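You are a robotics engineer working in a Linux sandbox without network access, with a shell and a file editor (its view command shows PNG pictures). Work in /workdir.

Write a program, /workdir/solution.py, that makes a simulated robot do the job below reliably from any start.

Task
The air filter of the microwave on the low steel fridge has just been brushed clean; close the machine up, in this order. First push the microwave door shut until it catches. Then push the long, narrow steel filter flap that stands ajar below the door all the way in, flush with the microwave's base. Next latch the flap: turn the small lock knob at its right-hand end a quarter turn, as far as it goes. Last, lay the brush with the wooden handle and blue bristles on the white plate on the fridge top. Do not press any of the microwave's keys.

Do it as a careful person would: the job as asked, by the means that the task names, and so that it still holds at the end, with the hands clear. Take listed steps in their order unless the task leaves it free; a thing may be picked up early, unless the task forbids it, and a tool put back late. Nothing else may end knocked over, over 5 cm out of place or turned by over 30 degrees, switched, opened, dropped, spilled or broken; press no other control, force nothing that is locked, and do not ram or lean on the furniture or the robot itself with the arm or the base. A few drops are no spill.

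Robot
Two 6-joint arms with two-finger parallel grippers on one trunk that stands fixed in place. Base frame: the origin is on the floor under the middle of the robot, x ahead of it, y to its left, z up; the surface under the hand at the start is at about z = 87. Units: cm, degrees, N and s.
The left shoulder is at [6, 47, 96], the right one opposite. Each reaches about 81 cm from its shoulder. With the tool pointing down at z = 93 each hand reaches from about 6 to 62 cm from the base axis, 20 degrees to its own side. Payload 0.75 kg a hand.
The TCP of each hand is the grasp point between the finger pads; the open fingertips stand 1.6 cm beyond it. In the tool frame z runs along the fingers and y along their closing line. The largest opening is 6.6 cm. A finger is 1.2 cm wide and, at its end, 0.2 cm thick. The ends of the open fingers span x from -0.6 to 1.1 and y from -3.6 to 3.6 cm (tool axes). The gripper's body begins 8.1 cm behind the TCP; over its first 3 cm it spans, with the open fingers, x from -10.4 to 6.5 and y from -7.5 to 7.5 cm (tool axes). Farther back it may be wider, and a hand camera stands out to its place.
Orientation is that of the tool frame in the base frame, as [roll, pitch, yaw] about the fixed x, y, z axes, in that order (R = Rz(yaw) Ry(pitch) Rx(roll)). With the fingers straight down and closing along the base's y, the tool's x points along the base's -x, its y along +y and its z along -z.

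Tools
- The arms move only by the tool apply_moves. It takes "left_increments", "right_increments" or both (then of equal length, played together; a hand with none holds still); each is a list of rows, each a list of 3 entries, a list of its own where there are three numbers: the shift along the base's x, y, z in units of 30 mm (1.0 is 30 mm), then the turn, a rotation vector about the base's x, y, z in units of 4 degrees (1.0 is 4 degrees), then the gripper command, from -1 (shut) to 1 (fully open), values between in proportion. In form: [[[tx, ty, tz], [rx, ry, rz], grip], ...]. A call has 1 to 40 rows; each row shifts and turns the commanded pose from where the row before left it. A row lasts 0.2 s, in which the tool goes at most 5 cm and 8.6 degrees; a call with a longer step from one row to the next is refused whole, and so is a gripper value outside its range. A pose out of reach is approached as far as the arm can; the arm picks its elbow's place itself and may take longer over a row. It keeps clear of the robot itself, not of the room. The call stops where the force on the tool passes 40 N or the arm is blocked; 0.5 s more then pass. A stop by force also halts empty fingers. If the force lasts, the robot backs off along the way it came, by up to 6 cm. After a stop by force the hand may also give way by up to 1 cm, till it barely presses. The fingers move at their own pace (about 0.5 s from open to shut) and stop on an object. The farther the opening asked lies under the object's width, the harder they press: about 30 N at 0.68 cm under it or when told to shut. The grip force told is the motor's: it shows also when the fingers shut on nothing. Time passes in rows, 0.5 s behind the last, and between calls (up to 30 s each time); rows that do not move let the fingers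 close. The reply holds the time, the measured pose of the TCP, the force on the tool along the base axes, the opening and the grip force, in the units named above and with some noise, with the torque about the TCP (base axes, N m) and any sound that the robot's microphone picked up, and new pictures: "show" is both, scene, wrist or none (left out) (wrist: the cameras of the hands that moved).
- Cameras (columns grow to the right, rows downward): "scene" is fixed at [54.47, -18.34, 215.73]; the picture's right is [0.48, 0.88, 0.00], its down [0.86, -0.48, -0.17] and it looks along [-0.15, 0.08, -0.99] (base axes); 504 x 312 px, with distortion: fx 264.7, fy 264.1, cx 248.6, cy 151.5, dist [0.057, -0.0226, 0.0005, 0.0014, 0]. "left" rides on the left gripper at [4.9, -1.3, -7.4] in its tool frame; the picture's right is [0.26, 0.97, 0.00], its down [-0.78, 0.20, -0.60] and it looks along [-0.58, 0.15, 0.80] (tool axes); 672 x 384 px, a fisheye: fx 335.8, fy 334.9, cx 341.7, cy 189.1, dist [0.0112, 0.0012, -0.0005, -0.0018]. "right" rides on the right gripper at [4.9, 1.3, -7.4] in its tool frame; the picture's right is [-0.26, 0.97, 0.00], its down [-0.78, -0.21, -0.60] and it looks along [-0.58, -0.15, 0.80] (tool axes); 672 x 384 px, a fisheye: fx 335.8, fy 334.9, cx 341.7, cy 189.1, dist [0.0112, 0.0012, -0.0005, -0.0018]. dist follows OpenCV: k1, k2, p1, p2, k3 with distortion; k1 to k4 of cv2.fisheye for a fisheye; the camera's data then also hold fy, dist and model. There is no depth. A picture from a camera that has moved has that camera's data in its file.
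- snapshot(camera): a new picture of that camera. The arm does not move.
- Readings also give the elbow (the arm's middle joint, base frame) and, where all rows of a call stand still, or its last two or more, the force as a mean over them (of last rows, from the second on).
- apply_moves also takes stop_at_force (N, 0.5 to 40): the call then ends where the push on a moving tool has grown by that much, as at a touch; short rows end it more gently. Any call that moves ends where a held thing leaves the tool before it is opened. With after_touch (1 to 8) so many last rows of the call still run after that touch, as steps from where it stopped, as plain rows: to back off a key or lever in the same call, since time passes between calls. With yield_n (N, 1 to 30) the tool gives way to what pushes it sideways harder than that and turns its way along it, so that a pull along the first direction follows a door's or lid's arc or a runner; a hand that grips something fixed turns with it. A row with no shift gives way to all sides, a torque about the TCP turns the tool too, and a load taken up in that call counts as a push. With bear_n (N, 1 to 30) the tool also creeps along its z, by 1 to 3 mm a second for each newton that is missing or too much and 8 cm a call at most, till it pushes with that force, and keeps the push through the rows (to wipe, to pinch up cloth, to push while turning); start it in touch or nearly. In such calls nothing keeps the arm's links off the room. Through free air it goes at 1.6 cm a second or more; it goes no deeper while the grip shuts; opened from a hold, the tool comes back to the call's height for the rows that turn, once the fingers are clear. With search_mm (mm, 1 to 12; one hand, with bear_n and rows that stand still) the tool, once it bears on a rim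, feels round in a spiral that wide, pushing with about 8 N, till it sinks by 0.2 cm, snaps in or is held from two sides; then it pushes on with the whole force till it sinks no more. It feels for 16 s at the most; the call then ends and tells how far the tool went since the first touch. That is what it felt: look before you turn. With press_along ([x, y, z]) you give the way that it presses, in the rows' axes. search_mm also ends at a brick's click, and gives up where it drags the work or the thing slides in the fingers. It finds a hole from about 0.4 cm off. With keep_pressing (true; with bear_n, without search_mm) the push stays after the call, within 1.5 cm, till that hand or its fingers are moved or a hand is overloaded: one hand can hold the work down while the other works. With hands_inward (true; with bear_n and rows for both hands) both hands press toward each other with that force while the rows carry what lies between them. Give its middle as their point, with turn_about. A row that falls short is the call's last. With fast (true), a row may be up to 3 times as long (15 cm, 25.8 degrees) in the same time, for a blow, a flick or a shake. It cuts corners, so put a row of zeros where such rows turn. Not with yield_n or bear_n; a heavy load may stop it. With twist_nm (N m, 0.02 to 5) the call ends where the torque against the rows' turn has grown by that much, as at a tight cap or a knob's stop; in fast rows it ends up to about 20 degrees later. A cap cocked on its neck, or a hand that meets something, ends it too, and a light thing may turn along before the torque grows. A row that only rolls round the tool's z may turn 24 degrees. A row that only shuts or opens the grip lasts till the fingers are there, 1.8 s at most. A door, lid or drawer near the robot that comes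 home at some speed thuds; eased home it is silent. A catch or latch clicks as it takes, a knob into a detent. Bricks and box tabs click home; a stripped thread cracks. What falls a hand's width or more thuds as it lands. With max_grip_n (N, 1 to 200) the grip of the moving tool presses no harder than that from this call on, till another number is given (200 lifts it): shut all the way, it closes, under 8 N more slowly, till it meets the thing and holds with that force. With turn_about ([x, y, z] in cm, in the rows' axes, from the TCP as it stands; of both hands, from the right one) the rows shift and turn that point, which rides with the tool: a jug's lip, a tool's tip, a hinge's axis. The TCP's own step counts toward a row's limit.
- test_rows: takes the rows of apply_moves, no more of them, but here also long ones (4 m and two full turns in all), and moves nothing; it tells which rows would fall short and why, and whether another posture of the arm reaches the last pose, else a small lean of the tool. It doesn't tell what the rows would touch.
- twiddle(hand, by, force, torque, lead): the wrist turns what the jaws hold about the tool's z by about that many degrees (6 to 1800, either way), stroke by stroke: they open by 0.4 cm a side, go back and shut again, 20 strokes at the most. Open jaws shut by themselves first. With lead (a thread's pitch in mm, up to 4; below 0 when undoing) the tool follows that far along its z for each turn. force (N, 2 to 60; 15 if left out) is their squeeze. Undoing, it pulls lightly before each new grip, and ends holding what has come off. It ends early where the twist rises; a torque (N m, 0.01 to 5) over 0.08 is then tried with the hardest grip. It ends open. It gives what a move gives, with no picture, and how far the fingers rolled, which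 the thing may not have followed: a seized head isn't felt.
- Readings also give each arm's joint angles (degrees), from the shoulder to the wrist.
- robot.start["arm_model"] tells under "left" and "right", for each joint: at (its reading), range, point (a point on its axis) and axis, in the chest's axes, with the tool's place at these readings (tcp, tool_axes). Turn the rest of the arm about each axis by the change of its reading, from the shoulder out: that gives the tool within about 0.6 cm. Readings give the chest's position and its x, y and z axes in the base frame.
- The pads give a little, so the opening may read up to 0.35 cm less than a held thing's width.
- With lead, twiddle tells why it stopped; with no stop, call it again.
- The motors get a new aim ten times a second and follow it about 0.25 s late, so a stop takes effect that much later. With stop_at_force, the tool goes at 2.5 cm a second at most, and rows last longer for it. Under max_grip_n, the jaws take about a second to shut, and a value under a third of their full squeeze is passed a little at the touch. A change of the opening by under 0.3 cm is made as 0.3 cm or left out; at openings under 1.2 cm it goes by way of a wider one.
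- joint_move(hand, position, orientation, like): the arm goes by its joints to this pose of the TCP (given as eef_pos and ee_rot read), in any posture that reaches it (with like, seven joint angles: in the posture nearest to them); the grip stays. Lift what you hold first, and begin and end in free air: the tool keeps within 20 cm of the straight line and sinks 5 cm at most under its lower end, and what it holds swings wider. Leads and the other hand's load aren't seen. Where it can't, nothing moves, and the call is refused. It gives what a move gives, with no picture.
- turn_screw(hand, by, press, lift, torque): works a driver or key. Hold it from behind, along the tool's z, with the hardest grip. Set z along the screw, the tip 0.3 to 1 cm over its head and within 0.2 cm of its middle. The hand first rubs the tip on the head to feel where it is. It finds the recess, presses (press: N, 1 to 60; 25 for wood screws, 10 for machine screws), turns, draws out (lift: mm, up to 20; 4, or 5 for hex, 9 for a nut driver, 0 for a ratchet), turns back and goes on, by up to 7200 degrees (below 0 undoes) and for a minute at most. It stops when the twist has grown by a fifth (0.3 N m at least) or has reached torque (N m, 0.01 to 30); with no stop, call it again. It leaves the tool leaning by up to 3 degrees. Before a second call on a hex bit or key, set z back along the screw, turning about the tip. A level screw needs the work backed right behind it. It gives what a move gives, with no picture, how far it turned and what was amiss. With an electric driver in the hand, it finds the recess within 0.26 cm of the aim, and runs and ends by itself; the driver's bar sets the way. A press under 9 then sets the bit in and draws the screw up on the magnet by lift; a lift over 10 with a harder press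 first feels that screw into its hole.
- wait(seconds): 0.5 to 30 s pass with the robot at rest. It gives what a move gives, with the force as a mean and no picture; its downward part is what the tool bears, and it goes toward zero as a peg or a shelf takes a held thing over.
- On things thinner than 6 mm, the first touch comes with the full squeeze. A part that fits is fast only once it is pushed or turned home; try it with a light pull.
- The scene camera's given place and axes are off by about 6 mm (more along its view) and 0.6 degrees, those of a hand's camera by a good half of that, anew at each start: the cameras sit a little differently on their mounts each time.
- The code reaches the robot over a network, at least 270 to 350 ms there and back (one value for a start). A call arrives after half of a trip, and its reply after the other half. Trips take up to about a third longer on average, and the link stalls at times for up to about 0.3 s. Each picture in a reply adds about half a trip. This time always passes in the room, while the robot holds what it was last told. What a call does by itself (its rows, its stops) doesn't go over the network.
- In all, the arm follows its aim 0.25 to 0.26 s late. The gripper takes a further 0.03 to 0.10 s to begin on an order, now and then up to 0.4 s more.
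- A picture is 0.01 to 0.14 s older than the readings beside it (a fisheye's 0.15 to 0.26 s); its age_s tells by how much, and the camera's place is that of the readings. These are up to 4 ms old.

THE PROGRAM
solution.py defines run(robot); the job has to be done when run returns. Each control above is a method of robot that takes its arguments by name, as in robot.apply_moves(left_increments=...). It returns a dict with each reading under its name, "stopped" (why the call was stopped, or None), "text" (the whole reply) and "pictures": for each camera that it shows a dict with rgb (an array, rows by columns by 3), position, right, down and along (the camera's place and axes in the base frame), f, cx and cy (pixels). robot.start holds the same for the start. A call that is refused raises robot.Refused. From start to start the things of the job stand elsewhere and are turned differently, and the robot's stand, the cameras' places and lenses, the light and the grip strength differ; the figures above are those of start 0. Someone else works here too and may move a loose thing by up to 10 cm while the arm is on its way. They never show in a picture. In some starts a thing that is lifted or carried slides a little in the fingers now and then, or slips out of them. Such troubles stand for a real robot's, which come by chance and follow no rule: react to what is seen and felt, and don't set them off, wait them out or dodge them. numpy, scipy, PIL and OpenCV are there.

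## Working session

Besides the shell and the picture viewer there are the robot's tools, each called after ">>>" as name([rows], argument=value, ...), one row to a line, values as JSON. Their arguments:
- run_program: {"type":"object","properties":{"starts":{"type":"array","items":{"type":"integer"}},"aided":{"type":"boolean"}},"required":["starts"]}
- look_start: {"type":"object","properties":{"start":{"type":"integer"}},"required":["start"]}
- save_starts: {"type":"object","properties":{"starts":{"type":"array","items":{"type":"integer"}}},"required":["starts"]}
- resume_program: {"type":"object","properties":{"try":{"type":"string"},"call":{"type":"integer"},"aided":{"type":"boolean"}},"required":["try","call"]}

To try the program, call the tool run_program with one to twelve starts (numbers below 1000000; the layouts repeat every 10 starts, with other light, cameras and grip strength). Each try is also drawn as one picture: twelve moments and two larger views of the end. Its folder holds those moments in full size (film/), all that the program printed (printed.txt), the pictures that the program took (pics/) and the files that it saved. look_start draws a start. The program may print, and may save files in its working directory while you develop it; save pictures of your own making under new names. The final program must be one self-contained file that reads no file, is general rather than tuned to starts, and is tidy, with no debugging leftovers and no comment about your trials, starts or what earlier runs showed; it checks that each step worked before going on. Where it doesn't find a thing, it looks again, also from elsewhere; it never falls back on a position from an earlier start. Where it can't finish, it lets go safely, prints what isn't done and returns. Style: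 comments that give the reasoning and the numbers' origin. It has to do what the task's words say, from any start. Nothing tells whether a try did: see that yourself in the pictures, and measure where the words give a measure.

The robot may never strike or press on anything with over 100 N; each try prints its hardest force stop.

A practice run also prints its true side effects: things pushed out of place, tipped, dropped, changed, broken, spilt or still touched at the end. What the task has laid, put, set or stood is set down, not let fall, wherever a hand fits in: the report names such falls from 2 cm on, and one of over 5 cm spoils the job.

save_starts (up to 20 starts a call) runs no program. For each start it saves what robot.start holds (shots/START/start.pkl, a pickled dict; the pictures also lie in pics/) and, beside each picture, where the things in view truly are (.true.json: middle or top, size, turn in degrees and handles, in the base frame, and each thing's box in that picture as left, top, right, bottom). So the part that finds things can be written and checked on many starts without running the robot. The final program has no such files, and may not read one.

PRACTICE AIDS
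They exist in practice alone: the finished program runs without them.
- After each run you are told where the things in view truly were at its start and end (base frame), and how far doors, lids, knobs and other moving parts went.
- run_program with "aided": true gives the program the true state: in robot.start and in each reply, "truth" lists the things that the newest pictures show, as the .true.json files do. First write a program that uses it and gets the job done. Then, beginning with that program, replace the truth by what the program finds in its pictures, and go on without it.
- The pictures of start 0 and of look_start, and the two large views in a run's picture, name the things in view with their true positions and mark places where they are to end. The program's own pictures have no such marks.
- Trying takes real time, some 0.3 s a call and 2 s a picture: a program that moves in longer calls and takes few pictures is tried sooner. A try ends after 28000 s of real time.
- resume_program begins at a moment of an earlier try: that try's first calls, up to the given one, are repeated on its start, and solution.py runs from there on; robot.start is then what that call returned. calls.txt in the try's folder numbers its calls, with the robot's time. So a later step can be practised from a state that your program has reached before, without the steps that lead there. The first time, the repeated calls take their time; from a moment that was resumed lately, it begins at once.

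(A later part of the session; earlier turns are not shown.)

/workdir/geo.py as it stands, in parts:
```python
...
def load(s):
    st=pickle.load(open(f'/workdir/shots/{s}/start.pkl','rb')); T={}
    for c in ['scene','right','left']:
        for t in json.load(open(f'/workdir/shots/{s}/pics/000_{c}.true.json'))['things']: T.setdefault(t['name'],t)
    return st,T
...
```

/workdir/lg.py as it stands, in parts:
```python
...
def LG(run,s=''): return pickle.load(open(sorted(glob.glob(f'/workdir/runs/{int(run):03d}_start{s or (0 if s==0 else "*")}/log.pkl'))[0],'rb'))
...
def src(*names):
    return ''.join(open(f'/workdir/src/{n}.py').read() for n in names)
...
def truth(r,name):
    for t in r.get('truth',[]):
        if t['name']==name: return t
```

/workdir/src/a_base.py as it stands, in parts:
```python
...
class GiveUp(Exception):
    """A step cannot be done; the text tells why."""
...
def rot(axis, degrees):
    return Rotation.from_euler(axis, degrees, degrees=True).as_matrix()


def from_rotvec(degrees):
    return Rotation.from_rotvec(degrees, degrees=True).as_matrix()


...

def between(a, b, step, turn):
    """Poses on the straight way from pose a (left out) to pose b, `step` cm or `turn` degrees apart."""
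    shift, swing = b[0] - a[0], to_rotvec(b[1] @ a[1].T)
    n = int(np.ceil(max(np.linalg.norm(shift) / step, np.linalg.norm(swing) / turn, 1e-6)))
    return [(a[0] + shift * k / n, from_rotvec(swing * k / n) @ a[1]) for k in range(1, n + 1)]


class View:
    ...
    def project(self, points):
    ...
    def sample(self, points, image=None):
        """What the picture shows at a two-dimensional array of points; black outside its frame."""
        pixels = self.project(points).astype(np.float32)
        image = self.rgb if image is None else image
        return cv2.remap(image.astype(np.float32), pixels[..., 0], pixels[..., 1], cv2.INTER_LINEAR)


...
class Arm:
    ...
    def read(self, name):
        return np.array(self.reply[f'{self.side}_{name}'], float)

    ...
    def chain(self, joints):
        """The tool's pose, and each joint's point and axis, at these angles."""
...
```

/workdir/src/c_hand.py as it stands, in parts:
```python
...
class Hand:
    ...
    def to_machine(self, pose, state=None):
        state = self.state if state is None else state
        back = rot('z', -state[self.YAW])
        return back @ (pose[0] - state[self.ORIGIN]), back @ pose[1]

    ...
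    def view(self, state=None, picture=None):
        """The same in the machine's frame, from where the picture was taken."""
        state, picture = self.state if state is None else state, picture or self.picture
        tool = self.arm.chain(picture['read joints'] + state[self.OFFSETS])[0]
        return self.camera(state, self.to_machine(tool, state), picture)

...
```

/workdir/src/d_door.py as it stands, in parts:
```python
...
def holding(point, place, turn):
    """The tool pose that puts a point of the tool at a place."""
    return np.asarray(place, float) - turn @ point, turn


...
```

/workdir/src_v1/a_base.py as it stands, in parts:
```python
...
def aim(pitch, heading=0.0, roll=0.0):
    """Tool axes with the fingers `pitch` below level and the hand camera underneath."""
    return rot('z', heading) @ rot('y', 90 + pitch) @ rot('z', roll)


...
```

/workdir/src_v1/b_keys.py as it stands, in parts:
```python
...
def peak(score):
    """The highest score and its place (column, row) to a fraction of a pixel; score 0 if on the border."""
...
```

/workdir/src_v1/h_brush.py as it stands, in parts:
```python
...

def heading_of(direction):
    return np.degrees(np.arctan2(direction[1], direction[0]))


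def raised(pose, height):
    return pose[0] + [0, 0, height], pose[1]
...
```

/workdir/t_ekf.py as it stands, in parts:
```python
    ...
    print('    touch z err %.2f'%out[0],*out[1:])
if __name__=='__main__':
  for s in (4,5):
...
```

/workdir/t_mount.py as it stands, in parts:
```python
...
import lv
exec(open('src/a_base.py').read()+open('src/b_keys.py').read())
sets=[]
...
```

View /workdir/pics/a.png

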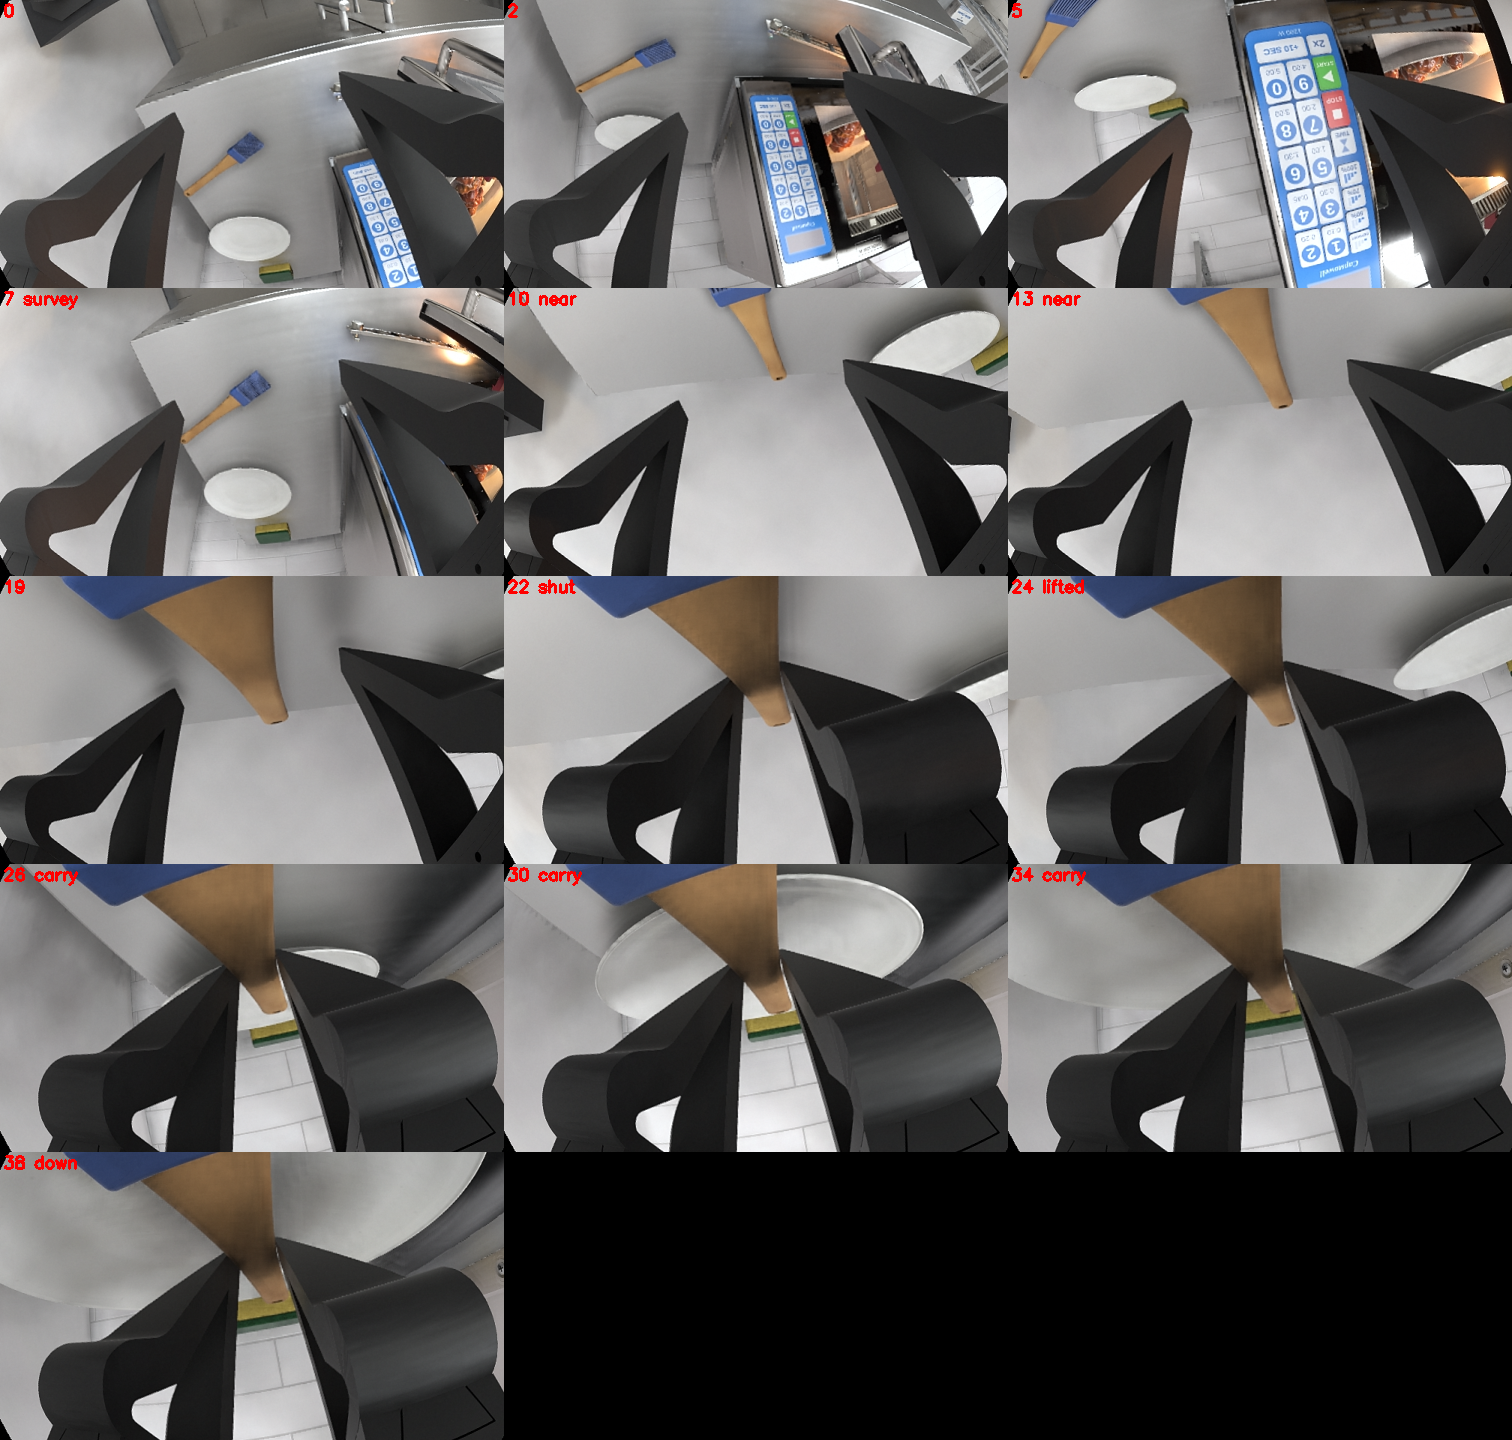

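```bash
cd /workdir/src; cat > g_things.py <<'E'


# ---------------------------------------------------------------- seeing the brush and the plate

# A pose of the brush is the middle of its underside, and axes with x toward the bristles.
TABLE = -1.68  # the fridge top, in the machine's frame
BRUSH_END, BRUSH_NECK, BRUSH_TOP = 10.3, 4.6, 0.9  # from its middle: tip and root of the head; its outline's height
PLATE_RADIUS, RIM_HEIGHT = 9.9, 2.0


def fridge_top(height, scale):
    """Points over the fridge top before and right of the microwave, with a margin; `scale` to the cm."""
    y, x = np.mgrid[-48:24:1 / scale, -36:60:1 / scale]
    return np.stack([x, y, TABLE + height + 0 * x], -1)


def unhidden(view, points):
    """1 for points that the view shows, 0 for those outside its frame or behind the black arm."""
    value = cv2.GaussianBlur(view.rgb.max(2), (0, 0), 0.7)
    lit = cv2.erode((value > 0.45 * np.percentile(value, 75)).astype(np.uint8), np.ones((3, 3)), borderValue=0)
    return (view.sample(points, lit) > 0.9) * ((points - view.place) @ view.axes[:, 2] > 0).astype(np.float32)


def find_plate(view):
    """The place of the plate's middle on the fridge top, or None: a circle of its size, brighter inside."""
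    scale = 4
    grid, reach = fridge_top(RIM_HEIGHT, scale), int((PLATE_RADIUS + 1) * scale)
    grey = np.log(cv2.GaussianBlur(view.rgb.astype(np.float32).mean(2), (0, 0), 0.7) + 10)
    down, right = np.gradient(cv2.GaussianBlur(view.sample(grid, grey), (0, 0), 1.0))
    # Faint edges count nearly as much as strong ones, so the score is about the share of the rim that is seen.
    weight = cv2.erode(unhidden(view, grid), np.ones((3, 3))) / (np.hypot(down, right) + 0.012)
    v, u = np.mgrid[-reach:reach + 1, -reach:reach + 1] / scale
    radius = np.hypot(u, v) + 1e-9
    ring = np.exp(-((radius - PLATE_RADIUS) / 0.3) ** 2)
    score, place = peak(sum(cv2.matchTemplate(np.float32(slope * weight), np.float32(-ring * c / radius / ring.sum()), cv2.TM_CCORR)
                            for slope, c in ((right, u), (down, v))))
    DBG.append(('plate', round(float(score), 2)))
    return np.r_[grid[0, 0, :2] + (place + reach) / scale, TABLE] if score > 0.33 else None


def at_rest(place, yaw, plate):
    """The pose in which the brush comes to rest at a place: as low as the fridge top and the plate let it."""
    along, slopes = np.linspace(-BRUSH_END, BRUSH_END, 104), np.linspace(-0.15, 0.15, 61)
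    radii = np.linalg.norm((place - plate)[:2] + np.outer(along, rot('z', yaw)[:2, 0]), axis=1)
    ground = np.interp(radii, [6.5, PLATE_RADIUS - 0.3, PLATE_RADIUS], [0.35, RIM_HEIGHT, RIM_HEIGHT], right=0)
    heights = (ground - np.outer(slopes, along)).max(1) + 0.01 * np.abs(slopes)
    return np.r_[place[:2], TABLE + heights.min()], rot('z', yaw) @ rot('y', -np.degrees(slopes[heights.argmin()]))


def warmth(view):
    """Red against blue: about 0.33 on the wood, -0.22 on the bristles and 0 on steel and china."""
    red, _, blue = np.moveaxis(cv2.GaussianBlur(view.rgb.astype(np.float32), (0, 0), 0.7) + 1, -1, 0)
    warm = (red - blue) / (red + blue)
    return np.clip(warm - np.median(warm[red > np.median(red)]), -0.25, 0.35)


def brush_drawing(along, across, soft):
    """The brush's warmth, with edges `soft` cm wide: the handle widens from 1.75 to 2.45 cm, the head is 3.6."""
    inside = lambda depth: 0.5 + 0.5 * np.tanh(depth / soft)
    half_width = 0.875 + 0.35 * np.clip(along / BRUSH_NECK, 0, 1) ** 1.5
    handle = inside(half_width - np.hypot(across, np.minimum(along + BRUSH_END - 0.875, 0)))
    head = inside(1.8 - abs(across)) * inside(BRUSH_END - along)
    return 0.33 * handle * inside(BRUSH_NECK - along) - 0.22 * head * inside(along - BRUSH_NECK)


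def fit_brush(view, brush, spread):
    """The pose near a guess that suits the picture best, and how well it does (1 at best, 0 if mostly hidden).

    `spread` tells how far the guess may be off along the brush's axes (cm), and about them (degrees).
    """
    warm, (across, along) = warmth(view), np.mgrid[-3:3:0.1, -12:12:0.2]
    pose = lambda x: (brush[0] + brush[1] @ (x * spread)[:3], brush[1] @ from_rotvec((x * spread)[3:]))
    points = lambda x: pose(x)[0] + np.stack([along, across, BRUSH_TOP + 0 * along], -1) @ pose(x)[1].T
    seen = lambda x: map_coordinates(warm, view.project(points(x)[known]).T[::-1], order=1, mode='nearest')
    x = np.zeros(6)
    for soft in (0.4, 0.15):
        known, drawing = unhidden(view, points(x)) > 0, brush_drawing(along, across, soft)
        if (drawing[known] ** 2).sum() < 0.25 * (drawing ** 2).sum():
            return brush, 0.0
        x = least_squares(lambda x: np.r_[seen(x) - drawing[known], 0.3 * x], x, loss='soft_l1', f_scale=0.1, max_nfev=25).x
    quality = np.corrcoef(seen(x), drawing[known])[0, 1]
    DBG.append(('fit', np.round(x * spread, 1), round(float(quality), 2)))
    return pose(x), quality


def find_brush(view, plate):
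    """The pose of the brush where it lies, on the fridge top or on the plate, or None."""
    warm, scale, reach, found = warmth(view), 2, 13, []
    v, u = np.mgrid[-reach * scale:reach * scale + 1, -reach * scale:reach * scale + 1] / scale
    for height in (0, RIM_HEIGHT):
        grid, matches = fridge_top(height + BRUSH_TOP, scale), []
        known = unhidden(view, grid)
        flat = view.sample(grid, warm) * known
        for yaw in range(0, 360, 6):
            along, across, _ = np.moveaxis(np.stack([u, v, 0 * u], -1) @ rot('z', yaw), -1, 0)
            drawing, window = brush_drawing(along, across, 0.35), (abs(along) < 12.3) & (abs(across) < 3.5)
            match, seen, there = (cv2.matchTemplate(a, np.float32(b), cv2.TM_CCORR)
                                  for a, b in ((flat, drawing), (known, drawing ** 2), (flat ** 2, window)))
            # The sum of squares that the brush explains, less half of what is left unexplained around it.
            # From afar its colours blur to as little as half their strength.
            strength = np.clip(match / (seen + 1e-3), 0.5, 1)
            matches.append((*peak(1.5 * strength * (2 * match - strength * seen) - 0.5 * there), yaw))
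        _, place, yaw = max(matches, key=lambda m: m[0])
        brush = grid[0, 0] + np.r_[place / scale + reach, 0], rot('z', yaw)
        for _ in range(2):  # where it lies decides its height, and its height where it seems to lie
            brush, quality = fit_brush(view, at_rest(brush[0], heading_of(brush[1][:, 0]), plate), [3, 3, 0, 0, 0, 20])
        found.append((brush, quality))
    brush, quality = max(found, key=lambda f: f[1])
    DBG.append(('brush', round(float(quality), 2)))
    return brush if quality > 0.8 else None
DBG = []
E
python3 - <<'E'
s=open('a_base.py').read()
s=s.replace('''def between(a, b''','''def heading_of(direction):
    return np.degrees(np.arctan2(direction[1], direction[0]))


def between(a, b''')
open('a_base.py','w').write(s)
E
cd ..; cat > t_things.py <<'E'
from geo import load
from lg import *
import time
G={}; exec(src('a_base','b_keys','e_knobeye','c_hand','g_things'),G)
View=G['View']
for s in range(20):
    st,T=load(s); b=T['pastry brush']; p=T['side plate']; pv=T['air filter flap']['pivot']; O=np.array([pv[0]-2.6,pv[1]-51.3,88.68])
    out=f'{s:2d}'
    for cam in ('scene','right'):
        pic=st['pictures'][cam]; v=View(pic,np.array(pic['position'])-O); t=time.time()
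        P=G['find_plate'](v); e=G['DBG'][-1]; pl=np.r_[p['centre'][:2],87]-O; B=G['find_brush'](v,pl); d=G['DBG'][-1]
        out+=f" | {cam} q {d[1]} "+(f"{(B[0]+O-[*b['centre'][:2],87]).round(1)} {(G['heading_of'](B[1][:,0])-b['yaw']+180)%360-180:.1f}" if B else 'None')+f" plate {e[1]} {None if P is None else (P-pl)[:2].round(1)}"
    print(out,'%.1f'%(time.time()-t))
E
python3 t_things.py
```

```text
 0 | scene q 0.94 [-0.5 -0.9  0. ] -0.3 plate 0.62 [-0.4 -0.6] | right q 0.99 [-2.6  0.7  0. ] 1.4 plate 0.45 [-3.   1.6] 1.0
 1 | scene q 0.94 [ 1.  -0.6  0. ] 0.3 plate 0.77 [ 1.  -0.7] | right q 0.98 [0.7 1.4 0. ] 1.1 plate 0.71 [1.6 1.3] 1.2
 2 | scene q 0.94 [0.  0.6 0. ] 0.1 plate 0.57 [-0.2  0.6] | right q 0.98 [-1.7  0.9  0. ] 1.4 plate 0.5 [-3.4  1. ] 1.2
 3 | scene q 0.95 [-0.1  1.2  0. ] 0.3 plate 0.64 [-0.   1.5] | right q 0.98 [-1.7  0.1  0. ] -1.0 plate 0.52 [-3.  -0.5] 1.1
 4 | scene q 0.93 [-0.1 -1.6  0. ] 0.0 plate 0.64 [-0.  -1.4] | right q 0.97 [2.7 0.  0. ] 6.8 plate 0.51 [7.8 1.4] 1.1
 5 | scene q 0.97 [1.7 0.4 0. ] 0.7 plate 0.76 [1.7 1.1] | right q 0.96 [2.1 0.2 0. ] 2.4 plate 0.54 [ 6.1 -0.2] 0.9
 6 | scene q 0.95 [-1.4 -0.3  0. ] -0.8 plate 0.71 [-1.2 -0.3] | right q 0.99 [ 0.4 -0.2  0. ] 1.1 plate 0.8 [1.2 0.4] 1.0
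 7 | scene q 0.95 [0.5 0.8 0. ] -0.5 plate 0.61 [0.4 1. ] | right q 0.97 [-0.3 -0.5  0. ] -2.9 plate 0.57 [ 1.9 -1.3] 1.5
 8 | scene q 0.93 [-0.6 -0.8  0. ] 0.2 plate 0.68 [-0.6 -1. ] | right q 0.98 [-1.3  1.4  0. ] 1.6 plate 0.58 [-2.   1.8] 1.0
 9 | scene q 0.93 [-0.6  1.3  0. ] 0.1 plate 0.63 [-0.6  1.1] | right q 0.99 [ 1.2 -0.9  0. ] 2.2 plate 0.6 [ 3.9 -1.7] 1.4
10 | scene q 0.96 [ 0.6 -0.1  0. ] 0.3 plate 0.72 [0.9 0.6] | right q 0.99 [-2.5  0.9  0. ] 1.3 plate 0.52 [-3.1  1.6] 1.1
11 | scene q 0.97 [-0.7  1.   0. ] 0.7 plate 0.61 [-0.6  0.7] | right q 0.99 [0.7 1.2 0. ] 1.5 plate 0.76 [1.5 1.2] 1.1
12 | scene q 0.94 [-0.9  0.3  0. ] 1.1 plate 0.62 [-0.7  0.6] | right q 0.98 [-1.8  0.9  0. ] 1.6 plate 0.53 [-3.3  1.1] 1.4
13 | scene q 0.95 [1.6 0.8 0. ] 0.1 plate 0.75 [1.6 0.9] | right q 0.98 [-1.6  0.4  0. ] -0.8 plate 0.37 [-2.7 -0.3] 1.0
14 | scene q 0.95 [ 1.1 -0.8  0. ] -0.2 plate 0.55 [ 0.8 -0.5] | right q 0.96 [ 3.3 -0.5  0. ] 7.0 plate 0.5 [9.1 0.5] 1.7
15 | scene q 0.97 [0.3 0.1 0. ] 0.2 plate 0.72 [0.2 0.6] | right q 0.96 [2.1 0.  0. ] 1.9 plate 0.56 [3.5 0.7] 1.7
16 | scene q 0.97 [ 0.6 -0.6  0. ] 0.0 plate 0.81 [ 0.9 -0.4] | right q 0.97 [ 0.8 -0.7  0. ] 1.8 plate 0.73 [ 1.8 -0.2] 2.0
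17 | scene q 0.97 [-0.8  0.2  0. ] 0.3 plate 0.83 [-0.9  0.6] | right q 0.98 [-0.  -0.3  0. ] -3.5 plate 0.78 [ 0.9 -1.3] 1.5
18 | scene q 0.97 [-0.7  0.3  0. ] 0.2 plate 0.81 [-0.7  0.1] | right q 0.99 [-1.8  1.   0. ] 1.7 plate 0.73 [-2.3  1.7] 1.2
19 | scene q 0.91 [-0.6  0.5  0. ] 0.6 plate 0.58 [-0.6  0.5] | right q 0.99 [ 0.4 -0.9  0. ] 1.9 plate 0.57 [ 3.3 -2. ] 1.2
```

```bash
cd /workdir/src; cat > h_brush.py <<'E'


# ---------------------------------------------------------------- planning the brush's way

LOW_TIP = np.array([0.86, 0, 1.6])  # midway between the fingers' lowest corners, in the tool frame
# The outermost points of the gripper: fingers, rail, camera and the box on its top.
GRIPPER = np.array([(x, side * y, z) for side in (-1, 1) for x, y, z in (
    (0, 3.6, 1.6), (0, 5.5, -3.5), (0, 7.5, -7.5), (0, 7.5, -10.5), (6.5, 3.4, -8.1), (-10.4, 2.1, -8.1), (-10.4, 2.1, -13))])
CARRY = 4.3  # the brush rides this high: 2.3 cm over the rim, and it would fall less than 5 cm
LOOKOUT = np.array([-18., -11, 26]), aim(88)  # from here the hand camera sees the free part of the fridge top


def compose(a, b):
    """Pose b, which is given in the frame of pose a."""
    return a[0] + a[1] @ b[0], a[1] @ b[1]


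def inverse(pose):
    return -pose[1].T @ pose[0], pose[1].T


def raised(pose, height):
    return pose[0] + [0, 0, height], pose[1]


def backed(pose, distance):
    return pose[0] - distance * pose[1][:, 2], pose[1]


def aloft(brush):
    return np.r_[brush[0][:2], TABLE + CARRY], rot('z', heading_of(brush[1][:, 0]))


def microwave_distance(points):
    """The least distance of the points from the microwave, whose door handle stands out by 5 cm."""
    x, y, z = np.transpose(points)
    return min(np.linalg.norm(np.maximum([front - x, side - y, z - 36], 0), axis=0).min()
               for front, side in ((-0.5, -1.6), (-5.5, 8)))


def way_is_free(hand, goals, spare=3.0):
    """Whether the arm can go through the poses with its gripper and forearm clear of the microwave."""
    route = hand.route(*goals, spare=spare)
    for joints in route[1:] if route else []:
        pose, points, _ = hand.arm.chain(joints)
        place, turn = hand.to_machine(pose)
        forearm = [hand.to_machine((point, turn))[0] for point in np.linspace(points[2], points[4], 6)]
        if microwave_distance(place + GRIPPER @ turn.T) < 2 or microwave_distance(forearm) < 7:
            return False
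    return route is not None


def holds():
    """Poses of the tool in the brush's frame, best first. The fingers stand astride the handle, down to its
    underside, and lean along it one way or the other. Flatter fingers and a hold short of the middle reach
    farther; under 45 degrees the camera would come too near the brush's head and the plate."""
    for short in (0, 3):
        for pitch in (60, 55, 50, 65, 45, 70, 80):
            for heading in (0, 180):
                yield holding(LOW_TIP, rot('z', heading) @ [-short, 0, 0], aim(pitch, heading))


def plan_carry(hand, brush, hold, plate, before=()):
    """Poses of the tool that carry the brush from where it is to its rest on the plate, or None."""
    outward = heading_of(plate - hand.to_machine((hand.arm.points[1], np.eye(3)))[0])  # the arm reaches farthest so
    start = aloft(brush)
    for short, turn in ((0, 0), (0, -20), (0, 20), (2, 0)):
        # A centimetre off the middle, the bristles lie inside the rim and the handle on it.
        yaw = outward + turn - heading_of(hold[1][:, 2])
        rest = at_rest(plate - rot('z', yaw)[:, 0] - short * rot('z', outward)[:, 0], yaw, plate)
        for way in ([start, aloft(rest)], [start, (start[0] - [4, 7, 0], start[1]), aloft(rest)]):
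            ends = [place + side * BRUSH_END * turn[:, 0] for a, b in zip(way, way[1:])
                    for place, turn in between(a, b, 3, 10) for side in (-1, 1)]
            goals = [compose(pose, hold) for pose in way + [rest]]
            if microwave_distance(ends) > 3 and way_is_free(hand, [*before, *goals, backed(goals[-1], 8), LOOKOUT]):
                return goals
    return None


def plan_hold(hand, brush, plate):
    """A hold with which the arm can both take the brush and lay it on the plate."""
    for hold in holds():
        approach = [backed(compose(brush, hold), 10), compose(brush, hold)]
        if way_is_free(hand, approach) and plan_carry(hand, brush, hold, plate, approach):
            return hold
    raise GiveUp('the arm cannot take the brush from where it lies to the plate')
E
cd ..; cat > t_plan.py <<'E'
from geo import load
from lg import *
import time
G={}; exec(src('a_base','b_keys','e_knobeye','c_hand','d_door','f_flap','g_things','h_brush').replace("\n\n# ------","\n\n# ------"),G)
rot=G['rot']
class R: pass
def hand_for(s):
    st,T=load(s); r=R(); r.start=st; h=G['Hand'](r); pv=T['air filter flap']['pivot']; O=np.array([pv[0]-2.6,pv[1]-51.3,88.68]); h.state=np.r_[O,np.zeros(13)]
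    return h,T,O
def put(h,*poses):
    rt=h.route(*poses)
    if rt is None: return False
    h.arm.read_joints=rt[-1]; return True
def desc(hold): 
    z=hold[1][:,2]; return (round(np.degrees(np.arcsin(-z[2]))),round(G['heading_of'](z)),round(abs((hold[0]+hold[1]@G['LOW_TIP'])[0])))
def plan(h,brush,plate):
    try: hold=G['plan_hold'](h,brush,plate)
    except G['GiveUp']: return None
    ap=[G['backed'](G['compose'](brush,hold),10),G['compose'](brush,hold)]
    g=G['plan_carry'](h,brush,hold,plate,ap); rt=np.array(h.route(*ap,*g)); end=G['compose'](g[-1],G['inverse'](hold))
    return desc(hold),len(g),(end[0]-plate).round(1),'J3min %.0f J5min %.0f'%(rt[:,2].min(),rt[:,4].min())
if __name__=='__main__':
  for s in range(10):
    h,T,O=hand_for(s); b=T['pastry brush']; p=T['side plate']
    ok=put(h,G['LOOKOUT'])
    brush=(np.r_[b['centre'][:2],87]-O,rot('z',b['yaw'])); plate=np.r_[p['centre'][:2],87]-O; t=time.time()
    print(s,ok,brush[0][:2],b['yaw'],plate[:2],plan(h,brush,plate),round(time.time()-t,1))
E
python3 t_plan.py; nproc
```

```text
0 True [  0.7 -13.8] 60.0 [ 23.2 -22.7] ((60, 0, 0), 3, array([-1. , -0.2,  1.9]), 'J3min 67 J5min 34') 0.2
1 True [ -7.  -14.1] -55.0 [ 16.3 -17.4] ((60, 0, 0), 3, array([-1. , -0.3,  1.9]), 'J3min 69 J5min 44') 0.1
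2 True [-1.2 -9.9] -162.0 [ 24.5 -19.5] ((50, 180, 0), 3, array([-1. , -0.2,  1.9]), 'J3min 53 J5min 17') 0.5
3 True [ -3.5 -15. ] -150.0 [ 21.6 -15.1] ((60, 180, 0), 3, array([0.9, 0.3, 1.9]), 'J3min 56 J5min 19') 0.1
4 True [ -5.2 -14.9] 93.0 [ 17.8 -15.9] ((60, 0, 0), 3, array([-0.9, -0.3,  1.9]), 'J3min 61 J5min 45') 0.1
5 True [ -0.3 -22.2] 117.0 [ 22.5 -23.1] ((45, 180, 0), 3, array([-1. , -0.2,  1.9]), 'J3min 51 J5min 33') 1.1
6 True [ -8.8 -18.1] 44.0 [ 16.5 -22.8] ((60, 0, 0), 3, array([-1. , -0.1,  1.9]), 'J3min 76 J5min 27') 0.1
7 True [  0.4 -19.8] 74.0 [ 19.5 -16.7] ((60, 0, 0), 3, array([-0.9, -0.3,  1.9]), 'J3min 74 J5min 41') 0.1
8 True [ -9.6 -15. ] -74.0 [ 15.3 -19.9] ((60, 0, 0), 3, array([-1. , -0.3,  1.9]), 'J3min 73 J5min 41') 0.1
9 True [-10.4  -6.9] -66.0 [ 17.3 -23. ] ((60, 0, 0), 4, array([-1. , -0.2,  1.9]), 'J3min 75 J5min 37') 0.2
2
```

```bash
cd /workdir; python3 - <<'E'
from lg import *
lg=LG(12,2); last=None
for i,e in enumerate(lg):
    b=truth(e[3],'pastry brush')
    if b: print(i,e[0][-25:],b['centre'],b['yaw'],e[3].get('right_eef_pos'),e[3].get('time_s'))
E
cat > t_mc.py <<'E'
from t_plan import *
import sys
mode=sys.argv[1]; rng=np.random.default_rng(1); fails=0;n=0
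for s in range(10):
    h,T,O=hand_for(s); b=T['pastry brush']; p=T['side plate']; put(h,G['LOOKOUT']); k=0; res=[]
    while k<12:
        a=rng.uniform(0,6.283); d=rng.uniform(4,10)*np.array([np.cos(a),np.sin(a),0])
        bc=np.r_[b['centre'][:2],87]-O; pc=np.r_[p['centre'][:2],87]-O; yaw=b['yaw']
        if mode=='b': bc+=d; yaw+=rng.uniform(-30,30)
        else: pc+=d
        pts=bc+np.outer(np.linspace(-10.3,10.3,11),rot('z',yaw)[:,0])
        if G['microwave_distance'](pts)<3 or np.linalg.norm(pts-pc,axis=1).min()<11.5 or pc[1]>-12.5 or pc[1]<-26 or bc[1]<-28 or bc[0]<-18: continue
        k+=1; n+=1; r=plan(h,(bc,rot('z',yaw)),pc)
        if r is None: fails+=1; print('FAIL',s,bc[:2].round(0),round(yaw),pc[:2].round(0),flush=True)
        else: res.append(r[0])
    print(s,' '.join('%d/%d/%d'%r for r in res),flush=True)
print(fails,n)
E
(OMP_NUM_THREADS=1 python3 t_mc.py b > /tmp/b.txt &  OMP_NUM_THREADS=1 python3 t_mc.py p > /tmp/p.txt; wait); cat /tmp/b.txt /tmp/p.txt
```

```text
0 start [47.7, -20.8, 87.6] -162.0 [29.69, -19.34, 116.19] 0.0
1  find_machine/move [47.7, -20.8, 87.6] -162.0 [27.84, -20.21, 112.96] 2.4
2  find_machine/look/move [47.7, -20.8, 87.6] -162.0 [27.84, -20.21, 112.94] 3.4
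3  go/move/move [47.7, -20.8, 87.6] -162.0 [37.79, -12.37, 103.23] 6.5
4  sight_keypad/look/move [47.7, -20.8, 87.6] -162.0 [37.8, -12.33, 103.27] 7.7
5 brush/survey/go/move/move [47.7, -20.8, 87.6] -162.0 [30.55, -22.3, 114.57] 11.3
6 ay_brush/survey/look/move [47.7, -20.8, 87.6] -162.0 [30.56, -22.3, 114.59] 12.4
7  lay_brush/go/move/move [47.7, -20.8, 87.6] -162.0 [39.79, -23.54, 97.51] 16.6
8  lay_brush/look/move [47.7, -20.8, 87.6] -162.0 [39.81, -23.59, 97.46] 17.8
9  lay_brush/go/move/move [45.3, -27.9, 87.6] -159.0 [46.04, -22.65, 91.16] 20.8
10  lay_brush/look/move [45.0, -28.8, 87.6] -157.0 [46.08, -22.63, 91.19] 21.9
0 60/0/0 60/0/0 60/0/0 60/0/0 60/0/0 60/0/0 60/0/0 60/0/0 60/0/0 60/0/0 60/0/0 60/0/0
FAIL 1 [-7. -5.] -72 [ 16. -17.]
1 60/0/0 60/0/0 60/0/0 60/180/0 60/0/0 60/180/0 60/180/0 60/0/0 60/0/0 60/0/0 60/180/0
FAIL 2 [ 3. -7.] -175 [ 25. -20.]
2 50/180/0 60/180/3 50/180/0 50/180/0 50/180/0 50/180/0 50/180/0 50/180/0 50/180/0 60/180/3 50/180/0
3 60/180/0 60/180/0 60/180/0 60/180/0 60/180/0 60/180/0 60/180/0 60/180/0 60/180/0 60/180/0 60/180/0 60/180/0
4 60/0/0 60/0/0 60/0/0 60/0/0 60/0/0 60/0/0 60/0/0 60/0/0 60/0/0 60/0/0 60/0/0 60/0/0
FAIL 5 [  1. -16.] 115 [ 23. -23.]
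FAIL 5 [  8. -24.] 107 [ 23. -23.]
FAIL 5 [  4. -18.] 107 [ 23. -23.]
FAIL 5 [  7. -26.] 94 [ 23. -23.]
FAIL 5 [ -2. -15.] 120 [ 23. -23.]
5 45/0/0 45/0/0 45/0/0 45/0/0 45/0/0 45/0/0 45/0/0
6 60/0/0 60/0/0 60/0/0 60/0/0 60/0/0 60/0/0 60/0/0 60/0/0 60/0/0 60/0/0 60/0/0 60/0/0
7 60/0/0 60/0/0 60/0/0 60/0/0 60/0/0 60/0/0 60/0/0 60/0/0 60/0/0 60/0/0 60/0/0 60/0/0
8 60/180/0 60/0/0 60/0/0 60/0/0 60/0/0 60/0/0 60/180/0 60/180/0 60/0/0 60/0/0 60/180/0 55/180/0
FAIL 9 [-6.  0.] -72 [ 17. -23.]
FAIL 9 [-13.   3.] -80 [ 17. -23.]
FAIL 9 [-5. -3.] -69 [ 17. -23.]
9 60/0/0 60/0/0 60/0/0 60/0/0 60/0/0 60/180/0 60/180/0 60/180/0 60/0/0
10 120
0 60/0/0 50/0/0 60/0/0 60/0/0 60/0/0 60/0/0 55/0/0 60/0/0 60/0/0 50/0/0 60/0/0 50/0/0
1 60/0/0 55/0/0 60/0/0 60/0/0 60/0/0 60/0/0 60/0/0 60/0/0 60/0/0 60/0/0 60/0/0 60/0/0
2 45/180/0 45/180/3 45/180/3 60/180/0 60/180/0 50/180/0 45/180/0 45/180/0 60/180/0 60/180/0 55/180/0 45/180/0
FAIL 3 [ -4. -15.] -150 [ 30. -17.]
3 60/180/0 60/180/0 60/180/0 60/180/0 60/180/3 60/180/0 60/180/0 60/180/0 60/180/0 60/180/0 60/180/0
4 60/0/0 50/0/0 60/0/0 60/0/0 55/0/0 60/0/0 60/0/0 60/0/0 60/0/0 50/0/0 55/0/0 60/0/0
FAIL 5 [ -0. -22.] 117 [ 25. -14.]
FAIL 5 [ -0. -22.] 117 [ 28. -22.]
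FAIL 5 [ -0. -22.] 117 [ 28. -23.]
FAIL 5 [ -0. -22.] 117 [ 29. -22.]
FAIL 5 [ -0. -22.] 117 [ 26. -19.]
FAIL 5 [ -0. -22.] 117 [ 31. -19.]
FAIL 5 [ -0. -22.] 117 [ 28. -22.]
5 55/180/0 55/180/0 60/180/0 60/180/0 60/180/0
6 60/0/0 60/0/0 60/0/0 60/0/0 60/0/0 60/0/0 60/0/0 55/0/0 60/0/0 60/0/0 60/0/0 60/0/0
7 60/0/0 60/0/0 60/0/0 60/0/0 60/0/0 60/0/0 60/0/0 60/0/0 60/0/0 60/0/0 60/0/0 55/0/0
8 60/0/0 50/0/0 60/0/0 60/0/0 60/0/0 60/0/0 60/0/0 60/0/0 60/0/0 60/0/0 60/0/0 60/0/0
9 60/0/0 60/0/0 60/0/0 60/0/0 60/0/0 60/0/0 60/0/0 60/0/0 60/0/0 60/0/0 60/0/0 60/0/0
8 120
```

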